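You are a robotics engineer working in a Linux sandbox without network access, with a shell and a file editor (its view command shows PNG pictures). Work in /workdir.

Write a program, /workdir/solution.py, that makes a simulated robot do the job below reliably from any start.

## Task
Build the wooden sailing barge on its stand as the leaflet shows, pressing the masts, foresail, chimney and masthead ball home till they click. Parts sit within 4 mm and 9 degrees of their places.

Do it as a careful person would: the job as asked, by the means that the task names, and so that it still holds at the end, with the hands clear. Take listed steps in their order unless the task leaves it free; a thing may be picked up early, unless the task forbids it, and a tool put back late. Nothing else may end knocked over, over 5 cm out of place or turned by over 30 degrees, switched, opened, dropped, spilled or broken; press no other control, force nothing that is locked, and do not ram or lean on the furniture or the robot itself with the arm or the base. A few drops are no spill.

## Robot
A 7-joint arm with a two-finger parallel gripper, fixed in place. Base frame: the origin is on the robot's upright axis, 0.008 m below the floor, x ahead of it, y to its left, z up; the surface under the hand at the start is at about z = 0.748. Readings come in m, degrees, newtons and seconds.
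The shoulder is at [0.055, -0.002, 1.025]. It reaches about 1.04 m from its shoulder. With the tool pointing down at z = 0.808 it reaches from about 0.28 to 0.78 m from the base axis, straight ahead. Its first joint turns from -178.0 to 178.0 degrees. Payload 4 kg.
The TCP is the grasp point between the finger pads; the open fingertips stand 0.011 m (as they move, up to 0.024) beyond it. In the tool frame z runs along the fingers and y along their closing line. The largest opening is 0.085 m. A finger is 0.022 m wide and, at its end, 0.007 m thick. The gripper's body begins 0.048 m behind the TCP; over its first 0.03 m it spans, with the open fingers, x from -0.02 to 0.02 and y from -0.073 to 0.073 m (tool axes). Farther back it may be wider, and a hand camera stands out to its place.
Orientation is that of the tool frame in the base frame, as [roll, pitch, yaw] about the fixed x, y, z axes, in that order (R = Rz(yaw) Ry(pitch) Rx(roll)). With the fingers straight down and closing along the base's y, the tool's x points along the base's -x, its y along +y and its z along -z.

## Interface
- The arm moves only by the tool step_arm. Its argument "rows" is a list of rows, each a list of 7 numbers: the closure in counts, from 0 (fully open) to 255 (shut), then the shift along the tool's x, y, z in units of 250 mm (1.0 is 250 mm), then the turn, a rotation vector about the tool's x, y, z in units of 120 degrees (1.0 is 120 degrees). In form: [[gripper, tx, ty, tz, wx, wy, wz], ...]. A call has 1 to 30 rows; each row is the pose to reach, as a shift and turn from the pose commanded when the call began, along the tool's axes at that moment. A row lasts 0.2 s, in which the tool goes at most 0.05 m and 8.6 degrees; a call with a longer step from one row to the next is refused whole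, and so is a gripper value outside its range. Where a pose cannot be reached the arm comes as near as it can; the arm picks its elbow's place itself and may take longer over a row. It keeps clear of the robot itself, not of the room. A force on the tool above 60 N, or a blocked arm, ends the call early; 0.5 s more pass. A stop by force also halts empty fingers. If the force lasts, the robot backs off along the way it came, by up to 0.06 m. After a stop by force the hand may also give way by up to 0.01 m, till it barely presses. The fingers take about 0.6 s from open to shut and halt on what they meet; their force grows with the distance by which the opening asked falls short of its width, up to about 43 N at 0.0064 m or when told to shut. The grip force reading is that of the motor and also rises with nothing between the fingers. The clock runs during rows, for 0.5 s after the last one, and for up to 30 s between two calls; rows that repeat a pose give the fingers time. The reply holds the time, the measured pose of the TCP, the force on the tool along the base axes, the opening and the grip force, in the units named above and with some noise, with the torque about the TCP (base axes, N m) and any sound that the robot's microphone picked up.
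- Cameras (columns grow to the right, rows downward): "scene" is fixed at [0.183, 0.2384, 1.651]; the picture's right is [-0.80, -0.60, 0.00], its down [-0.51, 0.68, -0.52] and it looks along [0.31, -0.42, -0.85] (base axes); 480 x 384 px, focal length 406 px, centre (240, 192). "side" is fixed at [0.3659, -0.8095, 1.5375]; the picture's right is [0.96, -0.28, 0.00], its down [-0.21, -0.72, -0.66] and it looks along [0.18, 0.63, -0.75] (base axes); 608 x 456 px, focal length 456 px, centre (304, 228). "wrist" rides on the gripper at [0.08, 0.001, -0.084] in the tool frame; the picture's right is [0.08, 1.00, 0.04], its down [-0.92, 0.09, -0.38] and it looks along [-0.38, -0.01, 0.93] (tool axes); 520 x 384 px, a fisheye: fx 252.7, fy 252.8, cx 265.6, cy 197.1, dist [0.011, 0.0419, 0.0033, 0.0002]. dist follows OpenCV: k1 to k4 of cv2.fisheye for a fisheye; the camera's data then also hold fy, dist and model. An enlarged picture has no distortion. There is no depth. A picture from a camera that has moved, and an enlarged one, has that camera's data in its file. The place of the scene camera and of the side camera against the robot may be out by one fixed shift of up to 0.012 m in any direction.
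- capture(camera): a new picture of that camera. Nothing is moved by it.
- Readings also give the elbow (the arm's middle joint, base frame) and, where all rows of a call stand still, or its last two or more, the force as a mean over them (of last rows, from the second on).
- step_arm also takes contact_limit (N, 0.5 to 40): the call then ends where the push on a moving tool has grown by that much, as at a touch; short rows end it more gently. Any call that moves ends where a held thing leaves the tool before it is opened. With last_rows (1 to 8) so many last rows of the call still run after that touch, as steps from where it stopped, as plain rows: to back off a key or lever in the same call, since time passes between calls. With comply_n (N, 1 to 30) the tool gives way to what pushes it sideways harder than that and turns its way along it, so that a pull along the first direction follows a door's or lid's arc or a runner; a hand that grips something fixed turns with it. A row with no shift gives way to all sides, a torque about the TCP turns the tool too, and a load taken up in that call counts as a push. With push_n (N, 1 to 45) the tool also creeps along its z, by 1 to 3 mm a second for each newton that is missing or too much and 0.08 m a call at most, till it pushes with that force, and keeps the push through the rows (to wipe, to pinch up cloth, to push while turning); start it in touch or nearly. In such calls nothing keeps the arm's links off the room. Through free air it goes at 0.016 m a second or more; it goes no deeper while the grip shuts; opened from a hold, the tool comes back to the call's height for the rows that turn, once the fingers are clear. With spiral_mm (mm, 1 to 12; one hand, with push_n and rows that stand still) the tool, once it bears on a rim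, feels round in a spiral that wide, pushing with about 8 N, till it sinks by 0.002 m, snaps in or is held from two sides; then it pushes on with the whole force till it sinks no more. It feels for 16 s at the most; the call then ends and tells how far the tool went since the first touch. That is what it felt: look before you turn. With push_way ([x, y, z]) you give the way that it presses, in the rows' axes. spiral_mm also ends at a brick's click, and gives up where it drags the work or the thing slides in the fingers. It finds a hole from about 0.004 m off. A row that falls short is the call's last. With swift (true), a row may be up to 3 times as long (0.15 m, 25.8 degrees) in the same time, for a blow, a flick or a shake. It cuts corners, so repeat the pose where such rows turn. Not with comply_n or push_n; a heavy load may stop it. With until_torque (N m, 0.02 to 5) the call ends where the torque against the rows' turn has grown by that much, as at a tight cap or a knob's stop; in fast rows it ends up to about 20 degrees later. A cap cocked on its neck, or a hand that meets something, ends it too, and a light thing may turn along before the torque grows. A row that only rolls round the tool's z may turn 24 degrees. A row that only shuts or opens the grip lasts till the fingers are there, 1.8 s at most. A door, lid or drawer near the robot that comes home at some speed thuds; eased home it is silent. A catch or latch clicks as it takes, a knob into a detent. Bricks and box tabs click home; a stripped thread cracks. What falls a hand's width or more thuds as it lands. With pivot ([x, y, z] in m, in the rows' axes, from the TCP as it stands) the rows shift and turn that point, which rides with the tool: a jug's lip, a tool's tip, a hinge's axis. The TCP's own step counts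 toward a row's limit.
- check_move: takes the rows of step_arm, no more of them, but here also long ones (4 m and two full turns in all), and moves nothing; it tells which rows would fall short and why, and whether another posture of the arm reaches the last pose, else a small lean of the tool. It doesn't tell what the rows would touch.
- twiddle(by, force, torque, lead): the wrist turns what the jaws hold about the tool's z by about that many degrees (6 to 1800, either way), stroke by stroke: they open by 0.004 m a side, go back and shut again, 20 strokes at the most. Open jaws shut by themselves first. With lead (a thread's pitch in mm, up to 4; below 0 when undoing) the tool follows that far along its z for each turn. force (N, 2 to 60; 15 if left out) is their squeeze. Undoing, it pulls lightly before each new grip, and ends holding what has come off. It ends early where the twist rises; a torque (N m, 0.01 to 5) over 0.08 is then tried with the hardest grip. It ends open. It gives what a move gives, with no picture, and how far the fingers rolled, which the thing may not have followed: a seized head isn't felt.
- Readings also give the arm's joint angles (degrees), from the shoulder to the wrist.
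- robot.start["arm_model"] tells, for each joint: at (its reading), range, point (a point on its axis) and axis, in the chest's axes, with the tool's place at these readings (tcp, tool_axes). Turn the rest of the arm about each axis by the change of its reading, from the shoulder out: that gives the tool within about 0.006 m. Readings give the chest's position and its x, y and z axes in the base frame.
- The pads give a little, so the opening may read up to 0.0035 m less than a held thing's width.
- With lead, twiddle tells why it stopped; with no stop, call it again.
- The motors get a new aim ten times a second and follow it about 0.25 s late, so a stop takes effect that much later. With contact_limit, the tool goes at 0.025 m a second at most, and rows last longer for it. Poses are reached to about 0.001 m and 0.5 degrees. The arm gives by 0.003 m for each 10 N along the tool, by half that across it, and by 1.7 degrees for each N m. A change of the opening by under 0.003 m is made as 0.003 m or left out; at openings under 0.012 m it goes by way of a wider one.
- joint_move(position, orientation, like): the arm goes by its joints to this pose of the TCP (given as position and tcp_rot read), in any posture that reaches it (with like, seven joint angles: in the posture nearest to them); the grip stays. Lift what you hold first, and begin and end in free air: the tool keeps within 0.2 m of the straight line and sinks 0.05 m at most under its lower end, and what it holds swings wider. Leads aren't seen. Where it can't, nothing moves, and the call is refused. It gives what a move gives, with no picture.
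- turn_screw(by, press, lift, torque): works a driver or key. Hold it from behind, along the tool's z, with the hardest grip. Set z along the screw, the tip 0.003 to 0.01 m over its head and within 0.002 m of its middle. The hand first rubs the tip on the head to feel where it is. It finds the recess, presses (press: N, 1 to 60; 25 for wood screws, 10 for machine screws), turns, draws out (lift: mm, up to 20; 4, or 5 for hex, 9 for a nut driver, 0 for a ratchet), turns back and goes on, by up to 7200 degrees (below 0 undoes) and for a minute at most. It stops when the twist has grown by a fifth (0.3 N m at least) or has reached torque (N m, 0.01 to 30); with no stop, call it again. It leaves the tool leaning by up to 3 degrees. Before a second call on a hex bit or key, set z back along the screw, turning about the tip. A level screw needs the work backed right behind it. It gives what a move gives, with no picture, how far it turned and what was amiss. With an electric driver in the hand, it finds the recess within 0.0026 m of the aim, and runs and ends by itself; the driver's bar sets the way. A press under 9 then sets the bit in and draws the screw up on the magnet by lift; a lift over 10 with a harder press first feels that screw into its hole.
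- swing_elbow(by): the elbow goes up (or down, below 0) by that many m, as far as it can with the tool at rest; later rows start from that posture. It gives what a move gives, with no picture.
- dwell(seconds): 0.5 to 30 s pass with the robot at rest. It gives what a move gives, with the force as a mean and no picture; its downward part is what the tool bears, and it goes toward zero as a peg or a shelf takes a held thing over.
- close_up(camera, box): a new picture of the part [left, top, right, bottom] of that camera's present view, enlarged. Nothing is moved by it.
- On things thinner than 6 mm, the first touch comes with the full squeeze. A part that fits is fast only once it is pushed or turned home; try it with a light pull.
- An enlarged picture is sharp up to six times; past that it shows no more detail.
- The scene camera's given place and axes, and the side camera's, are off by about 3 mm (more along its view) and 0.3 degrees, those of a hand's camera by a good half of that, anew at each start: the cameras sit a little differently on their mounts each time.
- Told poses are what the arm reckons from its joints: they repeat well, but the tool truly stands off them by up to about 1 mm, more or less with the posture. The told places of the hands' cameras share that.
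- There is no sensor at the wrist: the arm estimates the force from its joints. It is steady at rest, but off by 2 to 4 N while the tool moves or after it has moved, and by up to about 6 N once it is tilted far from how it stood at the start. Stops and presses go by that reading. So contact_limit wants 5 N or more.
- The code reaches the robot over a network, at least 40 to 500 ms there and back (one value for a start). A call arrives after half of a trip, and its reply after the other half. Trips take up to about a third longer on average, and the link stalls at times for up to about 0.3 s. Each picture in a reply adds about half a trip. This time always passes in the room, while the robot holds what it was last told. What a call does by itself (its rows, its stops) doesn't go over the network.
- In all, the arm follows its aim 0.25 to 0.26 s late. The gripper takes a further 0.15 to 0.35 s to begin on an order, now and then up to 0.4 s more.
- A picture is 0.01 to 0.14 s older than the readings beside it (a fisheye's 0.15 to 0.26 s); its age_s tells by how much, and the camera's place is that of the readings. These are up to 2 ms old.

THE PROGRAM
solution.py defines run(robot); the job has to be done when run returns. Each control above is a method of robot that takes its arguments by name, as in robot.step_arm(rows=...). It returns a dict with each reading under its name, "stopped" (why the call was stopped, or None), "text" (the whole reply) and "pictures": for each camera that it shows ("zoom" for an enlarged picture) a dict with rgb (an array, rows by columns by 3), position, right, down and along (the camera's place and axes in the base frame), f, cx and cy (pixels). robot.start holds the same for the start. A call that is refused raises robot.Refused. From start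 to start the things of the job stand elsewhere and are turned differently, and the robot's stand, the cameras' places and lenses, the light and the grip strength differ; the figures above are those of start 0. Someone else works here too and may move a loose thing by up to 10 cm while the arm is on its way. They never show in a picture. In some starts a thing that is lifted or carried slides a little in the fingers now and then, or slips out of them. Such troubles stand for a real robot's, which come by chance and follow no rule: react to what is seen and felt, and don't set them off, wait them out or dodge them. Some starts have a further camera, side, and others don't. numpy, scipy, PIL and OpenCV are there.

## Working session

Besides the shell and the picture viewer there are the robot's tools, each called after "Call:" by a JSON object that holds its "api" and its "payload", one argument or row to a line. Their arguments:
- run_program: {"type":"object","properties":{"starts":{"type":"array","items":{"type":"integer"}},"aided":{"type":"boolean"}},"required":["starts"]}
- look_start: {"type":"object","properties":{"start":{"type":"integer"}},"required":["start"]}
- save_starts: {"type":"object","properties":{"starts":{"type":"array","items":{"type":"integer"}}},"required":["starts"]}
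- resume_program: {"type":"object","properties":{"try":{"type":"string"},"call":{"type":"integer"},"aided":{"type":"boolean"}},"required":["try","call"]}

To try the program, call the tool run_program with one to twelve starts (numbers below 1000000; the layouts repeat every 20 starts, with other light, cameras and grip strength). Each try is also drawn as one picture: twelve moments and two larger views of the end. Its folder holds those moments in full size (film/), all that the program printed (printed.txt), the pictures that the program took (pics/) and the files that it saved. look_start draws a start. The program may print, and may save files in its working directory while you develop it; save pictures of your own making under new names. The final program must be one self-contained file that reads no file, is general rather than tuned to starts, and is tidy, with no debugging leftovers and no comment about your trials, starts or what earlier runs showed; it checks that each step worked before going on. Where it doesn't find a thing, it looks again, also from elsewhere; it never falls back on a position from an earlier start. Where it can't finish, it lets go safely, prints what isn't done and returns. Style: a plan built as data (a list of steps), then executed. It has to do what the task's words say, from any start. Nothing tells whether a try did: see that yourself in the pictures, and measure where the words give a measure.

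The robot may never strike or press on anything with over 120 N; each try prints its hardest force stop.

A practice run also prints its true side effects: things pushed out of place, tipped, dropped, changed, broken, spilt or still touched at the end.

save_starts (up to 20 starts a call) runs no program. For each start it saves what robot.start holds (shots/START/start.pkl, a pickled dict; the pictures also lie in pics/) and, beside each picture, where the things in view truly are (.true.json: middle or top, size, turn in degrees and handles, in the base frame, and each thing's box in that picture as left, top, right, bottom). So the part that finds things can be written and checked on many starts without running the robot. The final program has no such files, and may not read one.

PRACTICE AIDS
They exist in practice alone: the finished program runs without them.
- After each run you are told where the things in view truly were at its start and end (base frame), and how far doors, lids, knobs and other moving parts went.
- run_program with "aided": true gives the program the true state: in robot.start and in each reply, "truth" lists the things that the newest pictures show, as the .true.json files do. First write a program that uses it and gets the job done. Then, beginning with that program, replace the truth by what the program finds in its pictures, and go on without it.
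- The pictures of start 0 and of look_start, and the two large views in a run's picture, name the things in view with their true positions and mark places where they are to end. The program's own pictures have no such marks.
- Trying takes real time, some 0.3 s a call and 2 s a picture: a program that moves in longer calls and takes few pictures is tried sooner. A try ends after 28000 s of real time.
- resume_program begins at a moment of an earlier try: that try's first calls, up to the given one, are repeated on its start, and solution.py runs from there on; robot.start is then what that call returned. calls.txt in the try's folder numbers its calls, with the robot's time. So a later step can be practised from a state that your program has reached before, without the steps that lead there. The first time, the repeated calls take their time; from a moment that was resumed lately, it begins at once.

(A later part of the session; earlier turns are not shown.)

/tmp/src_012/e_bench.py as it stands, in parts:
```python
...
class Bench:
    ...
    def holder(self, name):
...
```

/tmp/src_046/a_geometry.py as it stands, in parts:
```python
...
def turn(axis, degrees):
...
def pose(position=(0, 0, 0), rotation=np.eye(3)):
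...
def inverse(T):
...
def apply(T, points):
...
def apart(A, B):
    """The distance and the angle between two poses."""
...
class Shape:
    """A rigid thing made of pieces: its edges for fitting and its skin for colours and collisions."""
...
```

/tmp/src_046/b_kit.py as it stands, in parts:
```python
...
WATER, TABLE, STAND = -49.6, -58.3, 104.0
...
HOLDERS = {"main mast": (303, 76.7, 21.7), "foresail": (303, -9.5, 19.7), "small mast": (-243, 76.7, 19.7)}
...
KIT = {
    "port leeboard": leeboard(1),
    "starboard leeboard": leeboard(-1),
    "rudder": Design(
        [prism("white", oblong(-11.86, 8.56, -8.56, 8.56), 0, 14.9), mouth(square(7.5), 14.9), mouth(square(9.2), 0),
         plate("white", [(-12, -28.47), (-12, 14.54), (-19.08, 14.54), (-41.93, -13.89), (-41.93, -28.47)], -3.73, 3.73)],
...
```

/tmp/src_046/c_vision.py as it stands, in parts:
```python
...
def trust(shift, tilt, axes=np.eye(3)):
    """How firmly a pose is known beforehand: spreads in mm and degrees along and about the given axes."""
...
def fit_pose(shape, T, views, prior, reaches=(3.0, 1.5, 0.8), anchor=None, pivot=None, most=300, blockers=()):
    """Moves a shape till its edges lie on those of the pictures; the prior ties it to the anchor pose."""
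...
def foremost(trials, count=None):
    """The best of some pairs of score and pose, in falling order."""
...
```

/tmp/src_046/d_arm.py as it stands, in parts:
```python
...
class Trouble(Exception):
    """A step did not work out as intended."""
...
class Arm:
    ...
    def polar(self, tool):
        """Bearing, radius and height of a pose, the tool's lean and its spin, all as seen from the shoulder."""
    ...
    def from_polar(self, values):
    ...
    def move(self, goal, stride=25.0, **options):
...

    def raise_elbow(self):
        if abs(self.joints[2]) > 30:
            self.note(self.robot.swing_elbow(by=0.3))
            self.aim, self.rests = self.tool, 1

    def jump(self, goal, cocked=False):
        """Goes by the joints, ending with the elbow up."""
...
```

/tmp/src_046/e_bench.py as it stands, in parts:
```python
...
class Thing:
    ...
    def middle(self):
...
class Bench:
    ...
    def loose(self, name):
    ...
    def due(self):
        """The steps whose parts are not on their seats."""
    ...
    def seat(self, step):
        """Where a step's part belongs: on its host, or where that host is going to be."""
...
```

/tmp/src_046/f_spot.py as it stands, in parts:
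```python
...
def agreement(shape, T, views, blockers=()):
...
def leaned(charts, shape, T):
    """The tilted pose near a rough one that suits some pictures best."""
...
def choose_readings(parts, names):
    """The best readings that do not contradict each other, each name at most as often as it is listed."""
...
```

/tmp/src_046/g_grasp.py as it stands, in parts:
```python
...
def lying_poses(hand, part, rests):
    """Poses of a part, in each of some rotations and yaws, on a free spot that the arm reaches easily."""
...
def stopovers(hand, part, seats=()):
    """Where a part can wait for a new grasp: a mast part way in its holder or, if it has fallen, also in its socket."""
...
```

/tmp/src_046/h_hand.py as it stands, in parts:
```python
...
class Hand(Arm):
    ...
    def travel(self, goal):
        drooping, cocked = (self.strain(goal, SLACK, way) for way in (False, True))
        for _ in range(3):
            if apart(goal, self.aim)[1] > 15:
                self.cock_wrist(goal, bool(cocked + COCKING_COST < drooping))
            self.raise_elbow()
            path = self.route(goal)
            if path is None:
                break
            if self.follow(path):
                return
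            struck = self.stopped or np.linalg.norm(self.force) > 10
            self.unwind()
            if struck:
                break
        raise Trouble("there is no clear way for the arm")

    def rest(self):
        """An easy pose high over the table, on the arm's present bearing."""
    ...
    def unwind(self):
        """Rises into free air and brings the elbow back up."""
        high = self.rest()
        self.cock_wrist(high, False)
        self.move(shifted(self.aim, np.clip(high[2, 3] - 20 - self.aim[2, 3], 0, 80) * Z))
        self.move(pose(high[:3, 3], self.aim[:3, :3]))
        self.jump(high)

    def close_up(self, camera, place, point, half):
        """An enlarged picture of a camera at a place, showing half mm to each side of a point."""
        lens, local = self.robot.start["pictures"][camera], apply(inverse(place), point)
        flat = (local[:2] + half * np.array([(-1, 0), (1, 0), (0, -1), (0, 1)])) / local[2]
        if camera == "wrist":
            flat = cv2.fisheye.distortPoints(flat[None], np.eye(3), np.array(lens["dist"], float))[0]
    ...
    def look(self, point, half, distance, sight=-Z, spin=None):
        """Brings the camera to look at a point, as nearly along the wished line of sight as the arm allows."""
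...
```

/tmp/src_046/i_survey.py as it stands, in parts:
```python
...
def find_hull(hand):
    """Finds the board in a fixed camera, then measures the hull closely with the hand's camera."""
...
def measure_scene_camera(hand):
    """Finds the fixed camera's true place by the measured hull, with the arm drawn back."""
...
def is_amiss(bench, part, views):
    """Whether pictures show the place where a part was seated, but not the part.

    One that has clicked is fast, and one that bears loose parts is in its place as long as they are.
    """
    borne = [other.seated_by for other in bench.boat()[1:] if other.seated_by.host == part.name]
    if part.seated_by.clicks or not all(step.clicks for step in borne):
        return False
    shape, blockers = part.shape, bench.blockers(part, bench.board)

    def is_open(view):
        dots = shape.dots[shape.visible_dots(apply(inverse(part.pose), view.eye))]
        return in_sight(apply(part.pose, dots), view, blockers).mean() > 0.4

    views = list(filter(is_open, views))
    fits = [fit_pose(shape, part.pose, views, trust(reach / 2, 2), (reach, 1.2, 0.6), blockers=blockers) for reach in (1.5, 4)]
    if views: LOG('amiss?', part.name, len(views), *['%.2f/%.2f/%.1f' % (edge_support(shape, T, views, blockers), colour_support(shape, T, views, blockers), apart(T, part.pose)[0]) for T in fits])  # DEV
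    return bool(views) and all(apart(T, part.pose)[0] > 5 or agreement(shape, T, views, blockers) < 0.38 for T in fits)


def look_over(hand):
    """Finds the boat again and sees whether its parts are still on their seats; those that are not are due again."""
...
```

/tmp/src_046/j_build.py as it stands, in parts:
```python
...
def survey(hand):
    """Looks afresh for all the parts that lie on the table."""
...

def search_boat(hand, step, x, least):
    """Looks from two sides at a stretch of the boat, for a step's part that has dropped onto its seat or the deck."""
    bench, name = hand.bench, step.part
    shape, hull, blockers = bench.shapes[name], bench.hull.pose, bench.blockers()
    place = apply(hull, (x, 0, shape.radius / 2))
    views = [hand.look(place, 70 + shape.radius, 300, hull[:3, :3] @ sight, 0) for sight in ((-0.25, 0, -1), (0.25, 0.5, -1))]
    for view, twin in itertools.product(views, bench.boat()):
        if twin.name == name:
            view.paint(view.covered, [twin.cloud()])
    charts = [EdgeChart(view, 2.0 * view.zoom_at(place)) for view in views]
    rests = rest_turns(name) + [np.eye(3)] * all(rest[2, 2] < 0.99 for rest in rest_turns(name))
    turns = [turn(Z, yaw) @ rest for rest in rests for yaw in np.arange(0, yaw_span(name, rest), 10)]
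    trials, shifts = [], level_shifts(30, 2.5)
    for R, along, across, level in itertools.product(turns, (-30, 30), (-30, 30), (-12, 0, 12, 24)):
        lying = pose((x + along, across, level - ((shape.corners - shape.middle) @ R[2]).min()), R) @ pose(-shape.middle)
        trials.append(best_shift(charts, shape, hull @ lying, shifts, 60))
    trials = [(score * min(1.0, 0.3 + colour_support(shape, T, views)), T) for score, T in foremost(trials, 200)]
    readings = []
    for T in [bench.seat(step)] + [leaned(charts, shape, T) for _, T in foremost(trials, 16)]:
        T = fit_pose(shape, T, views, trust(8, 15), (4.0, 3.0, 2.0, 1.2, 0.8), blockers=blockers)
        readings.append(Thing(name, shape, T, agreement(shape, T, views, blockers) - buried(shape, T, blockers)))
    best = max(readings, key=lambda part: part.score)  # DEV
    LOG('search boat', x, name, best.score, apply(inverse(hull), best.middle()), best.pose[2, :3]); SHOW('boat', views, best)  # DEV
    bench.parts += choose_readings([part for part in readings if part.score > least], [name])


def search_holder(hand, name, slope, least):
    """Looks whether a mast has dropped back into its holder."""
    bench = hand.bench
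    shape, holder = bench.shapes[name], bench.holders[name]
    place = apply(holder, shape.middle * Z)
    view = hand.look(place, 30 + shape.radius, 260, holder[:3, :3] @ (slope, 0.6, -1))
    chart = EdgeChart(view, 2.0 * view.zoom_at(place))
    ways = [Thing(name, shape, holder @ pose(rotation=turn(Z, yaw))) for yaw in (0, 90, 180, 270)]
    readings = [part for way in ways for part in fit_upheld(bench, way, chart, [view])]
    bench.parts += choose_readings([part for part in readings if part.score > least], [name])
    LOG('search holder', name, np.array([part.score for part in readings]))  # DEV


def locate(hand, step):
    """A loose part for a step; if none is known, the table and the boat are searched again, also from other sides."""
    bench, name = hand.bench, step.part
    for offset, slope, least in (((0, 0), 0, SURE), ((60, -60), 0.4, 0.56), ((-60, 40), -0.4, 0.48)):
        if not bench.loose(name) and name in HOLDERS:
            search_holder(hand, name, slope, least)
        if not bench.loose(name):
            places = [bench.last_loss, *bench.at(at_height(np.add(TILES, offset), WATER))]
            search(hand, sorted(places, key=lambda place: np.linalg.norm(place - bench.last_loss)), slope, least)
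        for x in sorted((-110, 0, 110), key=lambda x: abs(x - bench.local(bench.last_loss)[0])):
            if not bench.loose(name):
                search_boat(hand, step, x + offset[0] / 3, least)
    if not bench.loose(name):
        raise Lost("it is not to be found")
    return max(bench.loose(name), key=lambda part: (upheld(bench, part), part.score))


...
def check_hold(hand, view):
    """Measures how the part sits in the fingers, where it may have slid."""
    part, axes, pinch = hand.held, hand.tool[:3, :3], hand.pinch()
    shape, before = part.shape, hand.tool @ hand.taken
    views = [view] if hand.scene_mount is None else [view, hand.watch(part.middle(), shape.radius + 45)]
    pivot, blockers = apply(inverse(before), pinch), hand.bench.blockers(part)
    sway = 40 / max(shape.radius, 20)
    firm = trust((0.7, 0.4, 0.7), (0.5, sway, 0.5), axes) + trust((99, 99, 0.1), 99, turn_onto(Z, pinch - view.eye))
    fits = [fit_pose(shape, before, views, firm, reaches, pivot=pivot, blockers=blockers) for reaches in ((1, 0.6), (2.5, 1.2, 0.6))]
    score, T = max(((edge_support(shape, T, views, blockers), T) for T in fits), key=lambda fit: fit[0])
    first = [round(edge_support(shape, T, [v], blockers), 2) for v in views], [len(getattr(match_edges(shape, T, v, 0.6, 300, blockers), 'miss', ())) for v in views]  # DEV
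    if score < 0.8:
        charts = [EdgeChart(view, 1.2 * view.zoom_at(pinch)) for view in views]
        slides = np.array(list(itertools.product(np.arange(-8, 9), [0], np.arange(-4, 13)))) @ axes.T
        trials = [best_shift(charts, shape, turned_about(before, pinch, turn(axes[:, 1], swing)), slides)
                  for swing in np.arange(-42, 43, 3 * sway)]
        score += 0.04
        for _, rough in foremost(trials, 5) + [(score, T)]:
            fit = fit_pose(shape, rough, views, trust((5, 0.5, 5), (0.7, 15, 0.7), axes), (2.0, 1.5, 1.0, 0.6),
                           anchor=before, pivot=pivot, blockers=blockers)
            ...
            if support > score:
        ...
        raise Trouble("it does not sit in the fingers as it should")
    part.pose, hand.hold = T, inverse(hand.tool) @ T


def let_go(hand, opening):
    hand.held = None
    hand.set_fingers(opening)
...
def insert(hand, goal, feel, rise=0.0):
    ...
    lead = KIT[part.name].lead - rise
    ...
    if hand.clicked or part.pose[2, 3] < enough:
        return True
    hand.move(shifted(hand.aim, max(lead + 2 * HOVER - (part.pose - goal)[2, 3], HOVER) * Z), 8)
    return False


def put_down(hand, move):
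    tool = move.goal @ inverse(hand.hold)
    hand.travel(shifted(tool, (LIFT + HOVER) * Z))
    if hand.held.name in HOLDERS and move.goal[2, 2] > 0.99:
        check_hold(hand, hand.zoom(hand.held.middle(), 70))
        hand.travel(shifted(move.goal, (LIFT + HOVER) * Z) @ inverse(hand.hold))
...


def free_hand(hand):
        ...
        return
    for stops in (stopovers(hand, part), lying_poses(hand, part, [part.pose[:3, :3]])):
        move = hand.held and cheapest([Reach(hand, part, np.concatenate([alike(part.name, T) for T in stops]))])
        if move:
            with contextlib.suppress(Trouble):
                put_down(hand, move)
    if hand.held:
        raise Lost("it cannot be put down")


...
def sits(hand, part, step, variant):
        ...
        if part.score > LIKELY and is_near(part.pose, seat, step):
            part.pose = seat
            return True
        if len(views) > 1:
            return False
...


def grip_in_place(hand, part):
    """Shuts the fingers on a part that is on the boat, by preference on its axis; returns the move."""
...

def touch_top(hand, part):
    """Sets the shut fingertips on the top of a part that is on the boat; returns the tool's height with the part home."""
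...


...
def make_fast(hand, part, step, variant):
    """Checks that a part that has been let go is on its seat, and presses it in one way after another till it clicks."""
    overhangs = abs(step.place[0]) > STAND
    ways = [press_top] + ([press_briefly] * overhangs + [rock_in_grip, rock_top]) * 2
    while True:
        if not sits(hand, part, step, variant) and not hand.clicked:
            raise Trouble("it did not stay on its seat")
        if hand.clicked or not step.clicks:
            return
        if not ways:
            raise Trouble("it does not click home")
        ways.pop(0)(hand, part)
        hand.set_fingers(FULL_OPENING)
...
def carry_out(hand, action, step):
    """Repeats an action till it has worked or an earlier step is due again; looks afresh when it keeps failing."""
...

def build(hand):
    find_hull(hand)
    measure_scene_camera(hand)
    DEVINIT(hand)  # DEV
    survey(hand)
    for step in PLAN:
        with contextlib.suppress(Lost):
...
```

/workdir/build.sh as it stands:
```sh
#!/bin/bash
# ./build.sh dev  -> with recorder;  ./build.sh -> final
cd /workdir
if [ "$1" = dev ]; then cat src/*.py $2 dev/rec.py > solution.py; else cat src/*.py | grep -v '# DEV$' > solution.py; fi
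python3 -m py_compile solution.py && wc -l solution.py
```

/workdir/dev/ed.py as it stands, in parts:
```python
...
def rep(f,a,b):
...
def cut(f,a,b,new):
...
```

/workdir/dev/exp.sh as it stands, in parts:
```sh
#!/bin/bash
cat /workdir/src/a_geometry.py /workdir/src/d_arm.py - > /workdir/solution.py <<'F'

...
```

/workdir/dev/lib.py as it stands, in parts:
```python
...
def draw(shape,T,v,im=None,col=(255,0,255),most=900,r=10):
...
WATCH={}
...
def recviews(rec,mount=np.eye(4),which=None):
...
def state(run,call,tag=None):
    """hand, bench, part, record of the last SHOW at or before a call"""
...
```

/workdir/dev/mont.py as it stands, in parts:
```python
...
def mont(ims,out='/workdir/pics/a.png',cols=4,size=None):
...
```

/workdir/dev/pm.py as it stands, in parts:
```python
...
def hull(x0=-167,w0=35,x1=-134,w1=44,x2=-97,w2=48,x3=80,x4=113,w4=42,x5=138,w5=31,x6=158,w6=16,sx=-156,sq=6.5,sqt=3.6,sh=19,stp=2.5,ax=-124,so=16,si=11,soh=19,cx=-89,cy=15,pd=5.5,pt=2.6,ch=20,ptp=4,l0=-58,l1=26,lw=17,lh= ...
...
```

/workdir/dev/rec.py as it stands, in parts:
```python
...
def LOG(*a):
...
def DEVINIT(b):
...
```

View /workdir/pics/a.png

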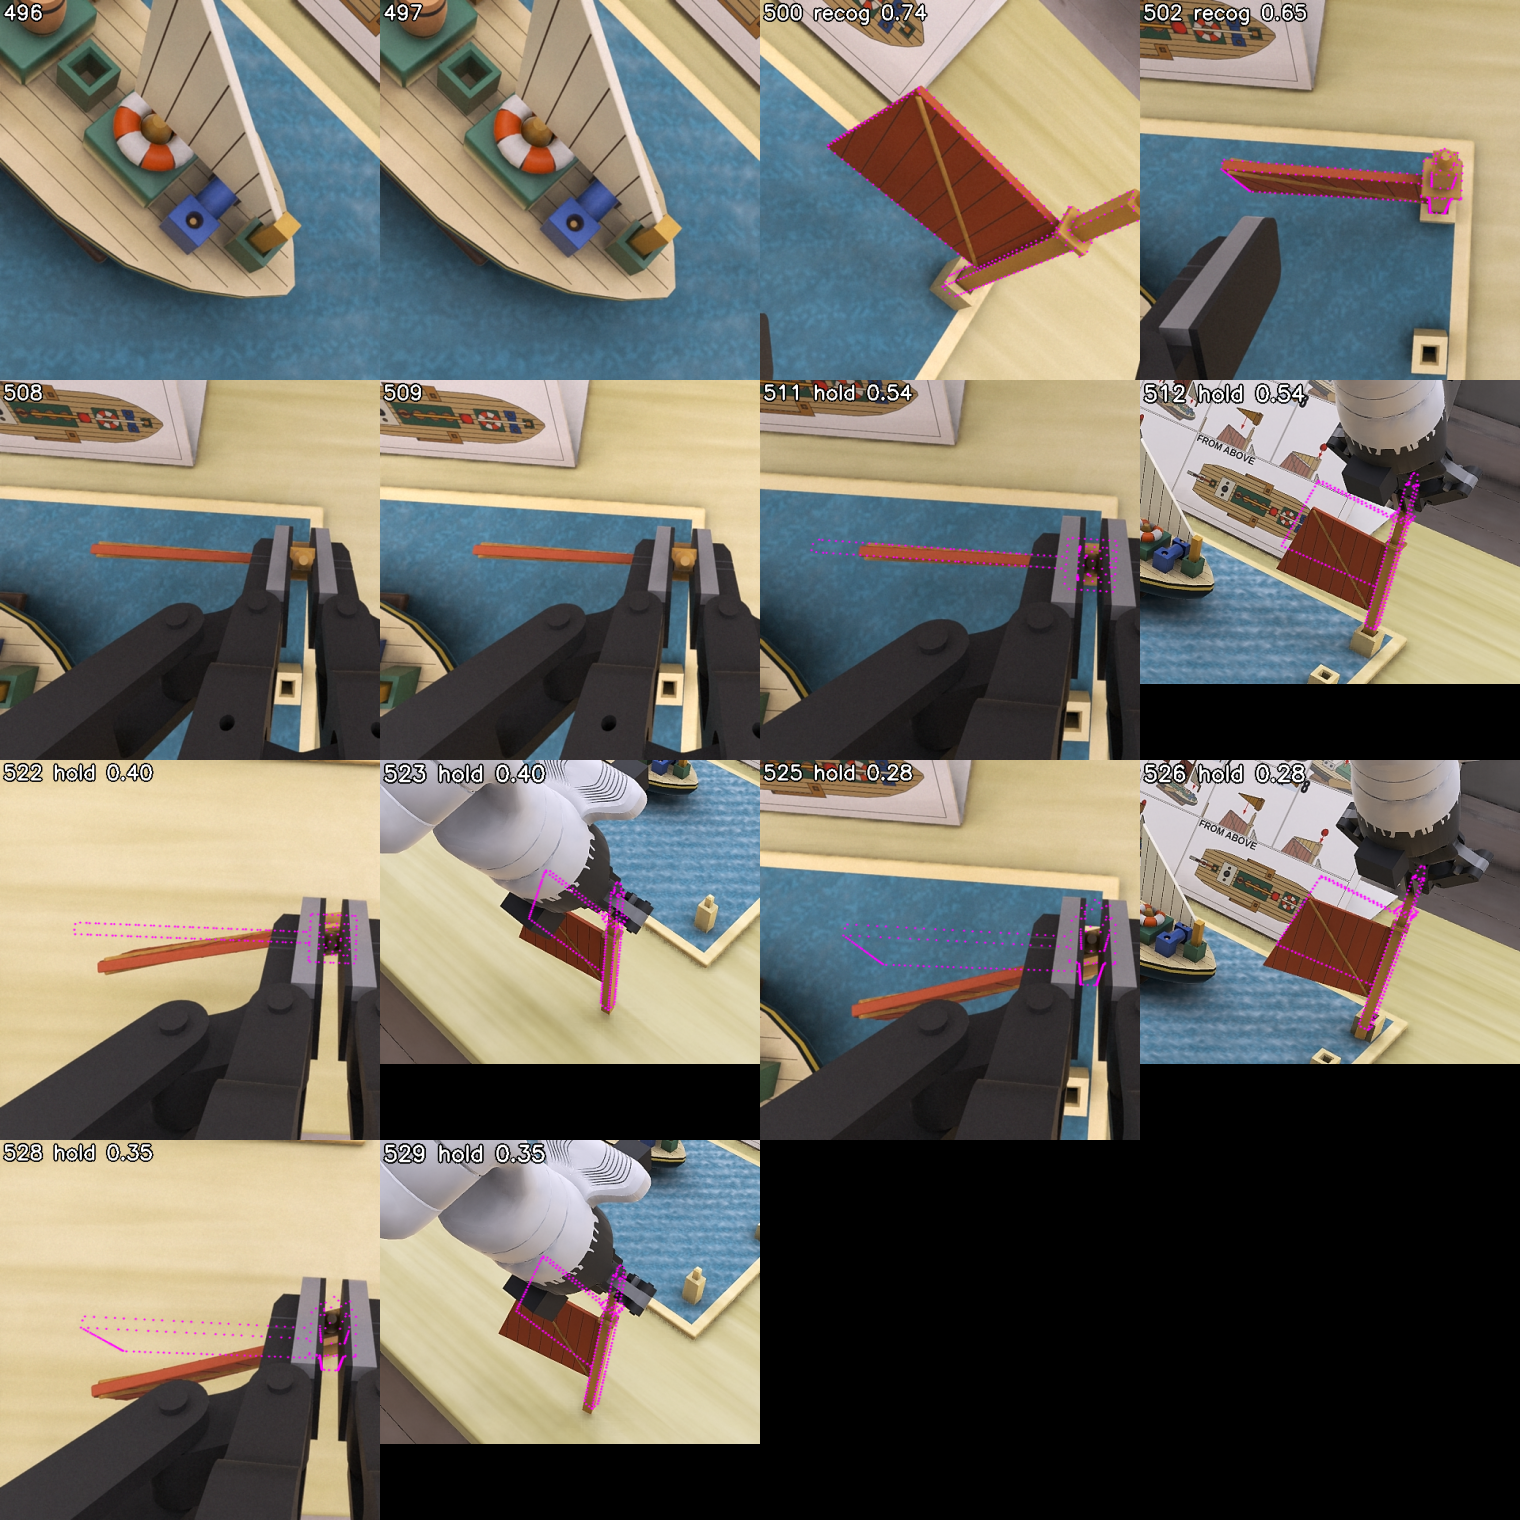

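```bash
cd /workdir && grep -h -B3 -A1 REFUSED runs/026_start7/log.txt runs/035_start113/log.txt | cut -c1-170 | sed 's/F \[[^]]*\]//; s/mean force: \[[^]]*\]//' | head -24
```

```text
  #251 step_arm 22  t 544.70 [ -27.5  241.5 1031.4]  op 85.1 j [70, 29, -81, 103, 30, 98, -122] out of reach, approached as far as the arm can: row 15 (
  #252 step_arm 3  t 546.10 [ -27.2  241.8 1031.3]  op 85.1 j [70, 29, -81, 103, 30, 98, -122] 
  #253 step_arm 8  t 548.50 [ -75.9  376.1 1047.1]  op 85.1 j [89, 39, -62, 76, 39, 108, -111] 
REFUSED joint_move it found no way there; nothing moved
TROUBLE starboard leeboard it found no way there; nothing moved
--
  #255 step_arm 12  t 553.00 [ -51.2  269.1 1047.2]  op 85.1 j [80, 31, -74, 95, 31, 104, -134] out of reach, approached as far as the arm can: row 5 (ro
  #256 step_arm 3  t 554.40 [ -51.4  269.3 1047.1]  op 85.1 j [80, 31, -74, 95, 31, 104, -134] 
  #257 step_arm 7  t 556.60 [ -92.7  369.2 1047.1]  op 85.1 j [94, 39, -58, 74, 38, 109, -125] 
REFUSED joint_move it found no way there; nothing moved
TROUBLE starboard leeboard it found no way there; nothing moved
--
  #331 step_arm 22  t 733.10 [-186.3  150.6 1048.1]  op 85.1 j [109, 47, -102, 97, 40, 112, -151] out of reach, approached as far as the arm can: row 12
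  #332 step_arm 3  t 734.50 [-186.3  150.7 1048.3]  op 85.1 j [109, 47, -101, 97, 40, 112, -151] 
  #333 step_arm 7  t 735.50 [-188.4  153.1 1047.6]  op 85.1 j [109, 47, -101, 97, 40, 112, -151] out of reach, approached as far as the arm can: row 1 (
REFUSED joint_move it found no way there; nothing moved
TROUBLE starboard leeboard it found no way there; nothing moved
--
watch [0. 0. 0.]
hold foresail [0.82, 0.75] [204, 18] 0.82 slid [0.22 0.37 0.18] turned [ 0.07 -0.08  0.08] vs truth 
  #472 step_arm 20  t 866.50 [ 456.   -50.5 1036.6]  op 7.6 j [-26, 15, -24, 92, 6, 74, 83] 
REFUSED joint_move it found no way there; nothing moved
TROUBLE foresail it found no way there; nothing moved
```

```bash
cd /workdir && cat > /tmp/e.py <<'E'
exec(open('/workdir/dev/ed.py').read())
rep('h_hand.py','''        """Rises into free air and brings the elbow back up."""
''','''        """Rises into free air and brings the elbow back up; a wrist that has flipped is turned back while nearly straight."""
''')
rep('h_hand.py','''        self.move(pose(high[:3, 3], self.aim[:3, :3]))
        self.jump(high)
''','''        self.move(pose(high[:3, 3], self.aim[:3, :3]))
        if self.flipped():
            bearing, *_, spin = self.polar(self.aim)
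            straight, unspun = self.from_polar([(bearing, 620, self.bench.table + 440, 0, -55, way) for way in (spin, 0)])
            self.move(straight)
            self.jump(unspun)
        self.jump(high)
''')
rep('h_hand.py','''        for _ in range(3):
            if apart(goal, self.aim)[1] > 15:
''','''        for _ in range(3):
            if self.flipped():
                self.unwind()
            if apart(goal, self.aim)[1] > 15:
''')
rep('d_arm.py','''    def raise_elbow(self):
''','''    def flipped(self):
        """Whether the wrist has bent the other way unasked."""
        return self.joints[5] < -25 and not self.cocked

    def raise_elbow(self):
''')
rep('j_build.py','''        slides = np.array(list(itertools.product(np.arange(-8, 9), [0], np.arange(-4, 13)))) @ axes.T
''','''        slides = np.array(list(itertools.product(np.arange(-8, 9), [0], np.arange(-4, 13)))) @ axes.T
        slides = np.concatenate([slides, slides + min(shape.radius / 4, 17) * (axes[2, 1] * axes[:, 1] - Z)])
''')
rep('j_build.py','''def put_down(hand, move):
''','''def put_down(hand, move, by_touch=False):
''')
rep('j_build.py','''    if hand.held.name in HOLDERS and move.goal[2, 2] > 0.99:
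''','''    if hand.held.name in HOLDERS and move.goal[2, 2] > 0.99 and not by_touch:
''')
rep('j_build.py','''    for stops in (stopovers(hand, part), lying_poses(hand, part, [part.pose[:3, :3]])):
''','''    for stops, by_touch in ((stopovers(hand, part), False), (lying_poses(hand, part, [part.pose[:3, :3]]), True)):
''')
rep('j_build.py','''            with contextlib.suppress(Trouble):
                put_down(hand, move)
''','''            with contextlib.suppress(Trouble):
                put_down(hand, move, by_touch)
''')
E
python3 /tmp/e.py; cat > /tmp/t7.py <<'E'
exec(open('/workdir/dev/lib.py').read())
run,call=sys.argv[1],int(sys.argv[2])
h,b,p,S,rec=state(run,call,'hold'); V=recviews(rec,h.mount,S[2])
for q in b.parts: q.seated_by=q.seated
h.held=p; h.taken=h.hold=inverse(h.tool)@WATCH[S[2][1]][2]; h.width=float(sys.argv[3]); h.scene_mount=1; h.watch=lambda *a:V[S[2][1]]
t=time.time()
try: check_hold(h,V[S[2][0]])
except Trouble as e: print(e)
print(time.time()-t); mont([draw(p.shape,p.pose,v) for v in V.values()],'pics/a.png',2,500)
E
python3 /tmp/t7.py 047_start148 512 7.94
```

```text
hold main mast [0.5, 0.5] [71, 165] 0.72 slid [-18.44  -0.05  24.24] turned [-0.31 -0.29  0.8 ] vs truth None
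0.3105144500732422
```

View /workdir/pics/a.png

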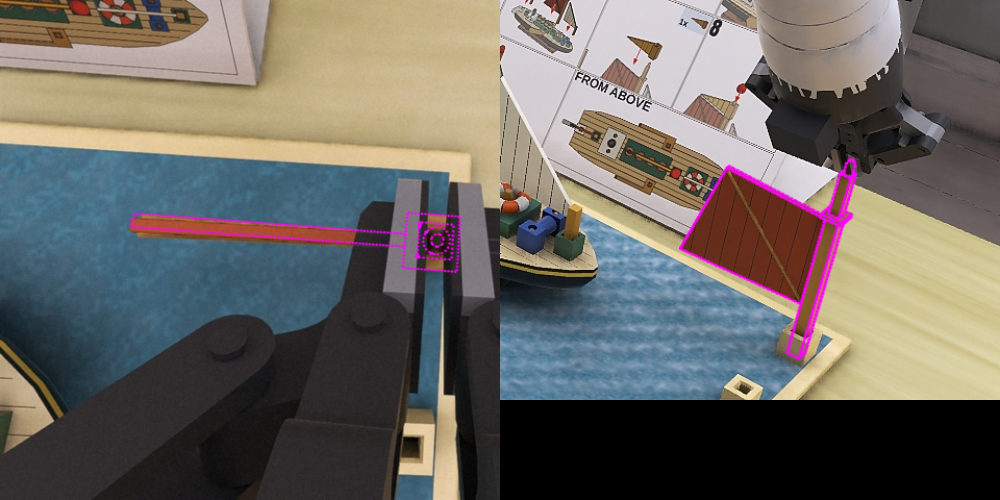

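```bash
cd /workdir && cat > /tmp/t8.py <<'E'
exec(open('/workdir/dev/lib.py').read())
import re
R={}
for f in glob.glob('runs/0[234]*/log.txt'):
    for l in open(f):
        m=re.match(r'inspect (\D+) (\d) ([\d.]+) \[(.*)\] \[(.*)\]',l)
        if m and m[1] in KIT:
            s=np.array(m[4].split(),float); r=np.array(m[5].split(),float)
            if np.linalg.norm(s)<2.5 and np.linalg.norm(r)<8: R.setdefault(m[1],[]).append((s,r))
for n,v in R.items():
    mid=Shape(KIT[n].pieces).middle
    o=[np.linalg.norm((s+np.cross(np.radians(r),mid))) for s,r in v]; a=[np.linalg.norm(r) for s,r in v]
    print('%-20s'%n,len(v),np.percentile(o,[50,90,97,100]),np.percentile(a,[50,90,97,100]))
E
python3 /tmp/t8.py
```

```text
port leeboard        83 [0.85 1.36 1.77 2.37] [2.54 2.96 3.28 3.33]
starboard leeboard   84 [0.84 1.28 1.46 2.42] [2.34 2.77 3.11 3.34]
rudder               77 [0.59 0.82 0.99 1.33] [2.34 2.85 3.1  3.32]
windlass             76 [0.45 0.61 0.7  1.79] [0.73 1.18 1.4  1.67]
short hatch cover    76 [0.49 0.7  0.76 0.96] [0.56 0.83 0.99 1.43]
long hatch cover     76 [0.52 0.85 1.09 1.42] [0.46 0.65 0.75 0.83]
deck cabin           76 [0.56 0.81 0.84 0.99] [0.48 0.75 0.83 1.13]
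barrel               290 [0.46 0.76 0.95 1.48] [0.93 1.44 1.59 1.94]
lifebuoy             69 [0.51 0.87 1.09 1.15] [0.68 1.36 1.86 2.15]
chimney              133 [0.18 0.54 0.89 1.59] [0.88 1.12 1.46 3.44]
foresail             141 [1.76 2.76 3.58 6.63] [1.7  2.47 3.35 5.71]
main mast            61 [0.9  1.49 1.93 2.21] [0.22 0.73 1.31 2.43]
small mast           60 [0.32 1.03 2.29 2.66] [0.24 1.4  3.16 3.26]
topsail              56 [1.15 2.   2.39 4.12] [0.92 1.91 2.57 6.03]
masthead ball        63 [0.98 1.74 2.19 2.27] [2.69 4.23 5.16 6.66]
```

```bash
cd /workdir && cat > /tmp/e.py <<'E'
exec(open('/workdir/dev/ed.py').read())
rep('j_build.py','''        slides = np.concatenate([slides, slides + min(shape.radius / 4, 17) * (axes[2, 1] * axes[:, 1] - Z)])
''','''        slides = np.concatenate([slides + drop * shape.radius * (axes[2, 1] * axes[:, 1] - Z) for drop in (0, 0.15, 0.3)])
''')
rep('j_build.py','''    part.pose, hand.hold = T, inverse(hand.tool) @ T

''','''    part.pose, hand.hold = T, inverse(hand.tool) @ T
    if (pinch - apply(T, pivot))[2] > 15:
        raise Trouble("it has slid too far in the fingers")

''')
cut('j_build.py','def search_holder(','def locate(','''def search_home(hand, name, home, yaws, slope):
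    """Looks from two sides whether a part is on its seat after all, or a mast back in its holder."""
    bench = hand.bench
    shape, blockers = bench.shapes[name], bench.blockers()
    sights = [bench.hull.pose[:3, :3] @ (slope, across, -1) for across in (0.2, 0.8)]
    views = [hand.look(apply(home, shape.middle), 30 + shape.radius, 170 + shape.radius, sight) for sight in sights]
    fits = [fit_pose(shape, home @ pose(rotation=turn(Z, yaw)), views, trust(3, 3), (4.0, 3.0, 1.5, 0.8), pivot=np.zeros(3),
                     blockers=blockers) for yaw in yaws]
    readings = [Thing(name, shape, T, agreement(shape, T, views, blockers)) for T in fits]
    bench.parts += choose_readings([part for part in readings if part.score > 0.58], [name])
    LOG('search home', name, np.array([part.score for part in readings]))  # DEV


''')
rep('j_build.py','''        if not bench.loose(name) and name in HOLDERS:
            search_holder(hand, name, slope, least)
''','''        if not bench.loose(name):
            search_home(hand, name, bench.seat(step), (-5, 0, 5), slope)
        if not bench.loose(name) and name in HOLDERS:
            search_home(hand, name, bench.holders[name], (0, 90, 180, 270), slope)
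''')
rep('j_build.py','''    for T in [bench.seat(step)] + [leaned(charts, shape, T) for _, T in foremost(trials, 16)]:
        T = fit_pose(shape, T, views,''','''    for _, T in foremost(trials, 16):
        T = fit_pose(shape, leaned(charts, shape, T), views,''')
rep('j_build.py','''def search_boat(hand, step, x, least):
    """Looks from two sides at a stretch of the boat, for a step's part that has dropped onto its seat or the deck."""
    bench, name = hand.bench, step.part
''','''def search_boat(hand, name, x, least):
    """Looks from two sides at a stretch of the boat, for a part that has dropped onto it."""
    bench = hand.bench
''')
rep('j_build.py','search_boat(hand, step, x + offset','search_boat(hand, name, x + offset')
rep('j_build.py','''            part.pose = seat
            return True
''','''            return True
''')
rep('j_build.py','''        if hand.clicked or not step.clicks:
            return
        if not ways:
            raise Trouble("it does not click home")
''','''        seen, part.pose = part.middle(), hand.bench.seat(step) @ variant
        if hand.clicked or not (step.clicks or ways and np.linalg.norm(seen - part.middle()) > 3):
            return
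        if not ways:
            raise Trouble("it does not click home")
''')
rep('j_build.py','''    """Checks that a part that has been let go is on its seat, and presses it in one way after another till it clicks."""
    overhangs = abs(step.place[0]) > STAND
    ways = [press_top] + ([press_briefly] * overhangs + [rock_in_grip, rock_top]) * 2
''','''    """Checks that a part sits on its seat; presses it in one way after another till it clicks, or squares it if askew."""
    overhangs = abs(step.place[0]) > STAND
    ways = [press_top] + ([press_briefly] * overhangs + [rock_in_grip, rock_top]) * 2 if step.clicks else [square_up]
''')
rep('j_build.py','''def touch_top(hand, part):''','''def square_up(hand, part):
    let_go(hand, grip_in_place(hand, part).opening)


def touch_top(hand, part):''')
rep('i_survey.py','''    return bool(views) and all(apart(T, part.pose)[0] > 5 or agreement(shape, T, views, blockers) < 0.38 for T in fits)
''','''    return bool(views) and all(max(apart(T, part.pose)) > 4.5 or agreement(shape, T, views, blockers) < 0.38 for T in fits)
''')
E
python3 /tmp/e.py; sed -n '/^def make_fast/,/^def straighten/p' src/j_build.py; grep -n 'GONE' -B6 runs/047_start151/log.txt | cut -c1-100
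```

```text
def make_fast(hand, part, step, variant):
    """Checks that a part sits on its seat; presses it in one way after another till it clicks, or squares it if askew."""
    overhangs = abs(step.place[0]) > STAND
    ways = [press_top] + ([press_briefly] * overhangs + [rock_in_grip, rock_top]) * 2 if step.clicks else [square_up]
    while True:
        if not sits(hand, part, step, variant) and not hand.clicked:
            raise Trouble("it did not stay on its seat")
        seen, part.pose = part.middle(), hand.bench.seat(step) @ variant
        if hand.clicked or not (step.clicks or ways and np.linalg.norm(seen - part.middle()) > 3):
            return
        if not ways:
            raise Trouble("it does not click home")
        ways.pop(0)(hand, part)
        hand.set_fingers(FULL_OPENING)


def straighten(hand, mast, step):
1261-  #795 step_arm 10  t 1540.90 [ 697.4 -153.6 1058.3] F [0.9, -0.8, -3.8] op 85.2 j [-34, 41, -1
1262-  #796 close_up wrist
1263-  #797 close_up wrist
1264-  #798 step_arm 7  t 1544.20 [ 661.1 -145.3 1034.8] F [0.9, -1.5, 0.4] op 85.2 j [-50, 29, -28,
1265-  #799 close_up wrist
1266-amiss? topsail 2 0.37/0.91/0.3 0.38/0.90/0.7
1267:GONE topsail
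```

```bash
cd /workdir && cat > /tmp/e.py <<'E'
exec(open('/workdir/dev/ed.py').read())
rep('j_build.py','''        if hand.clicked or not (step.clicks or ways and np.linalg.norm(seen - part.middle()) > 3):
''','''        askew = bool(ways) and np.linalg.norm(seen - part.middle()) > 3
        if hand.clicked or not (step.clicks or askew):
''')
rep('j_build.py','''    let_go(hand, grip_in_place(hand, part).opening)
''','''    with contextlib.suppress(Trouble):
        let_go(hand, grip_in_place(hand, part).opening)
''')
rep('j_build.py','''def build(hand):
    find_hull(hand)
    measure_scene_camera(hand)
    DEVINIT(hand)  # DEV
    survey(hand)
''','''def get_ready(hand, patience=2):
    """Finds the hull and the parts, starting over if that goes wrong."""
    try:
        find_hull(hand)
        measure_scene_camera(hand)
        DEVINIT(hand)  # DEV
        survey(hand)
    except (Trouble, hand.robot.Refused):
        if not patience or not hand.bench:
            raise
        hand.unwind()
        get_ready(hand, patience - 1)


def build(hand):
    get_ready(hand)
''')
E
python3 /tmp/e.py; python3 dev/resume.py 047_start151 861 0 <<'E'
part.pose, part.seated_by = bench.seat(step), step
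look_over(hand)
print('due', [s.part for s in bench.due()])
if bench.due(): carry_out(hand, fit_part, bench.due()[0])
look_over(hand)
print('due', [s.part for s in bench.due()])
hand.travel(hand.rest())
E
./build.sh dev /tmp/extra.py
```

```text
2429 solution.py
```

Call:
{"api": "resume_program", "payload": {
  "try": "047_start151",
  "call": 861
}}

```text
start 151: the program ran to its end; ended at 1782 s after 72 calls; force stops 0; side effects: none; picture: runs/048_start151/film.png
truly, at the start (base frame, m): rudder middle [0.6, 0.193, 0.778], turned 29.0 degrees; leeboard middle [0.477, 0.147, 0.753], turned 167.0 degrees; leeboard middle [0.583, -0.313, 0.764], turned 15.0 degrees; deck cabin middle [0.519, 0.055, 0.769], turned 51.0 degrees; long hatch cover middle [0.459, -0.068, 0.762], turned -87.0 degrees; toy barrel middle [0.646, -0.063, 0.767], turned -130.0 degrees; toy barrel middle [0.658, -0.308, 0.767], turned 26.0 degrees; toy barrel middle [0.633, -0.099, 0.767], turned 32.0 degrees; toy barrel middle [0.576, -0.178, 0.767], turned 33.0 degrees; short hatch cover middle [0.591, -0.028, 0.77], turned 60.0 degrees; lifebuoy middle [0.613, -0.206, 0.761], turned 173.0 degrees; windlass middle [0.569, -0.463, 0.757], turned -162.0 degrees; topsail middle [0.732, 0.095, 0.77], turned 3.0 degrees; stove chimney middle [0.637, 0.098, 0.763], turned -173.0 degrees; small mast middle [0.802, 0.177, 0.807], turned -84.0 degrees; main mast middle [0.853, -0.339, 0.841], turned -84.0 degrees
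truly, at the end (base frame, m): rudder middle [0.737, 0.071, 0.799], turned -84.0 degrees; leeboard middle [0.71, -0.086, 0.799], turned -84.0 degrees; leeboard middle [0.794, -0.077, 0.799], turned -84.0 degrees; deck cabin middle [0.745, -0.011, 0.821], turned 96.0 degrees; long hatch cover middle [0.752, -0.082, 0.82], turned 96.0 degrees; toy barrel middle [0.756, -0.116, 0.832], turned -92.0 degrees; toy barrel middle [0.75, -0.071, 0.832], turned -54.0 degrees; toy barrel middle [0.748, -0.048, 0.832], turned -132.0 degrees; toy barrel middle [0.753, -0.093, 0.832], turned -120.0 degrees; short hatch cover middle [0.762, -0.179, 0.819], turned 96.0 degrees; lifebuoy middle [0.763, -0.178, 0.826], turned -146.0 degrees; windlass middle [0.766, -0.216, 0.815], turned 96.0 degrees; topsail middle [0.755, -0.106, 0.951], turned -85.0 degrees; stove chimney middle [0.745, -0.011, 0.839], turned -17.0 degrees; small mast middle [0.739, 0.05, 0.857], turned -84.0 degrees; main mast middle [0.753, -0.094, 0.892], turned -84.0 degrees
GONE topsail
due ['topsail']
due []
calls 72 real 104 cpu 5
```

```bash
cd /workdir && rm -rf /tmp/src_049 && cp -r src /tmp/src_049 && for s in 146 149 150 152 153 154 156 157; do rm -rf runs/047_start$s/pics; done; ./build.sh dev
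```

```text
2411 solution.py
```

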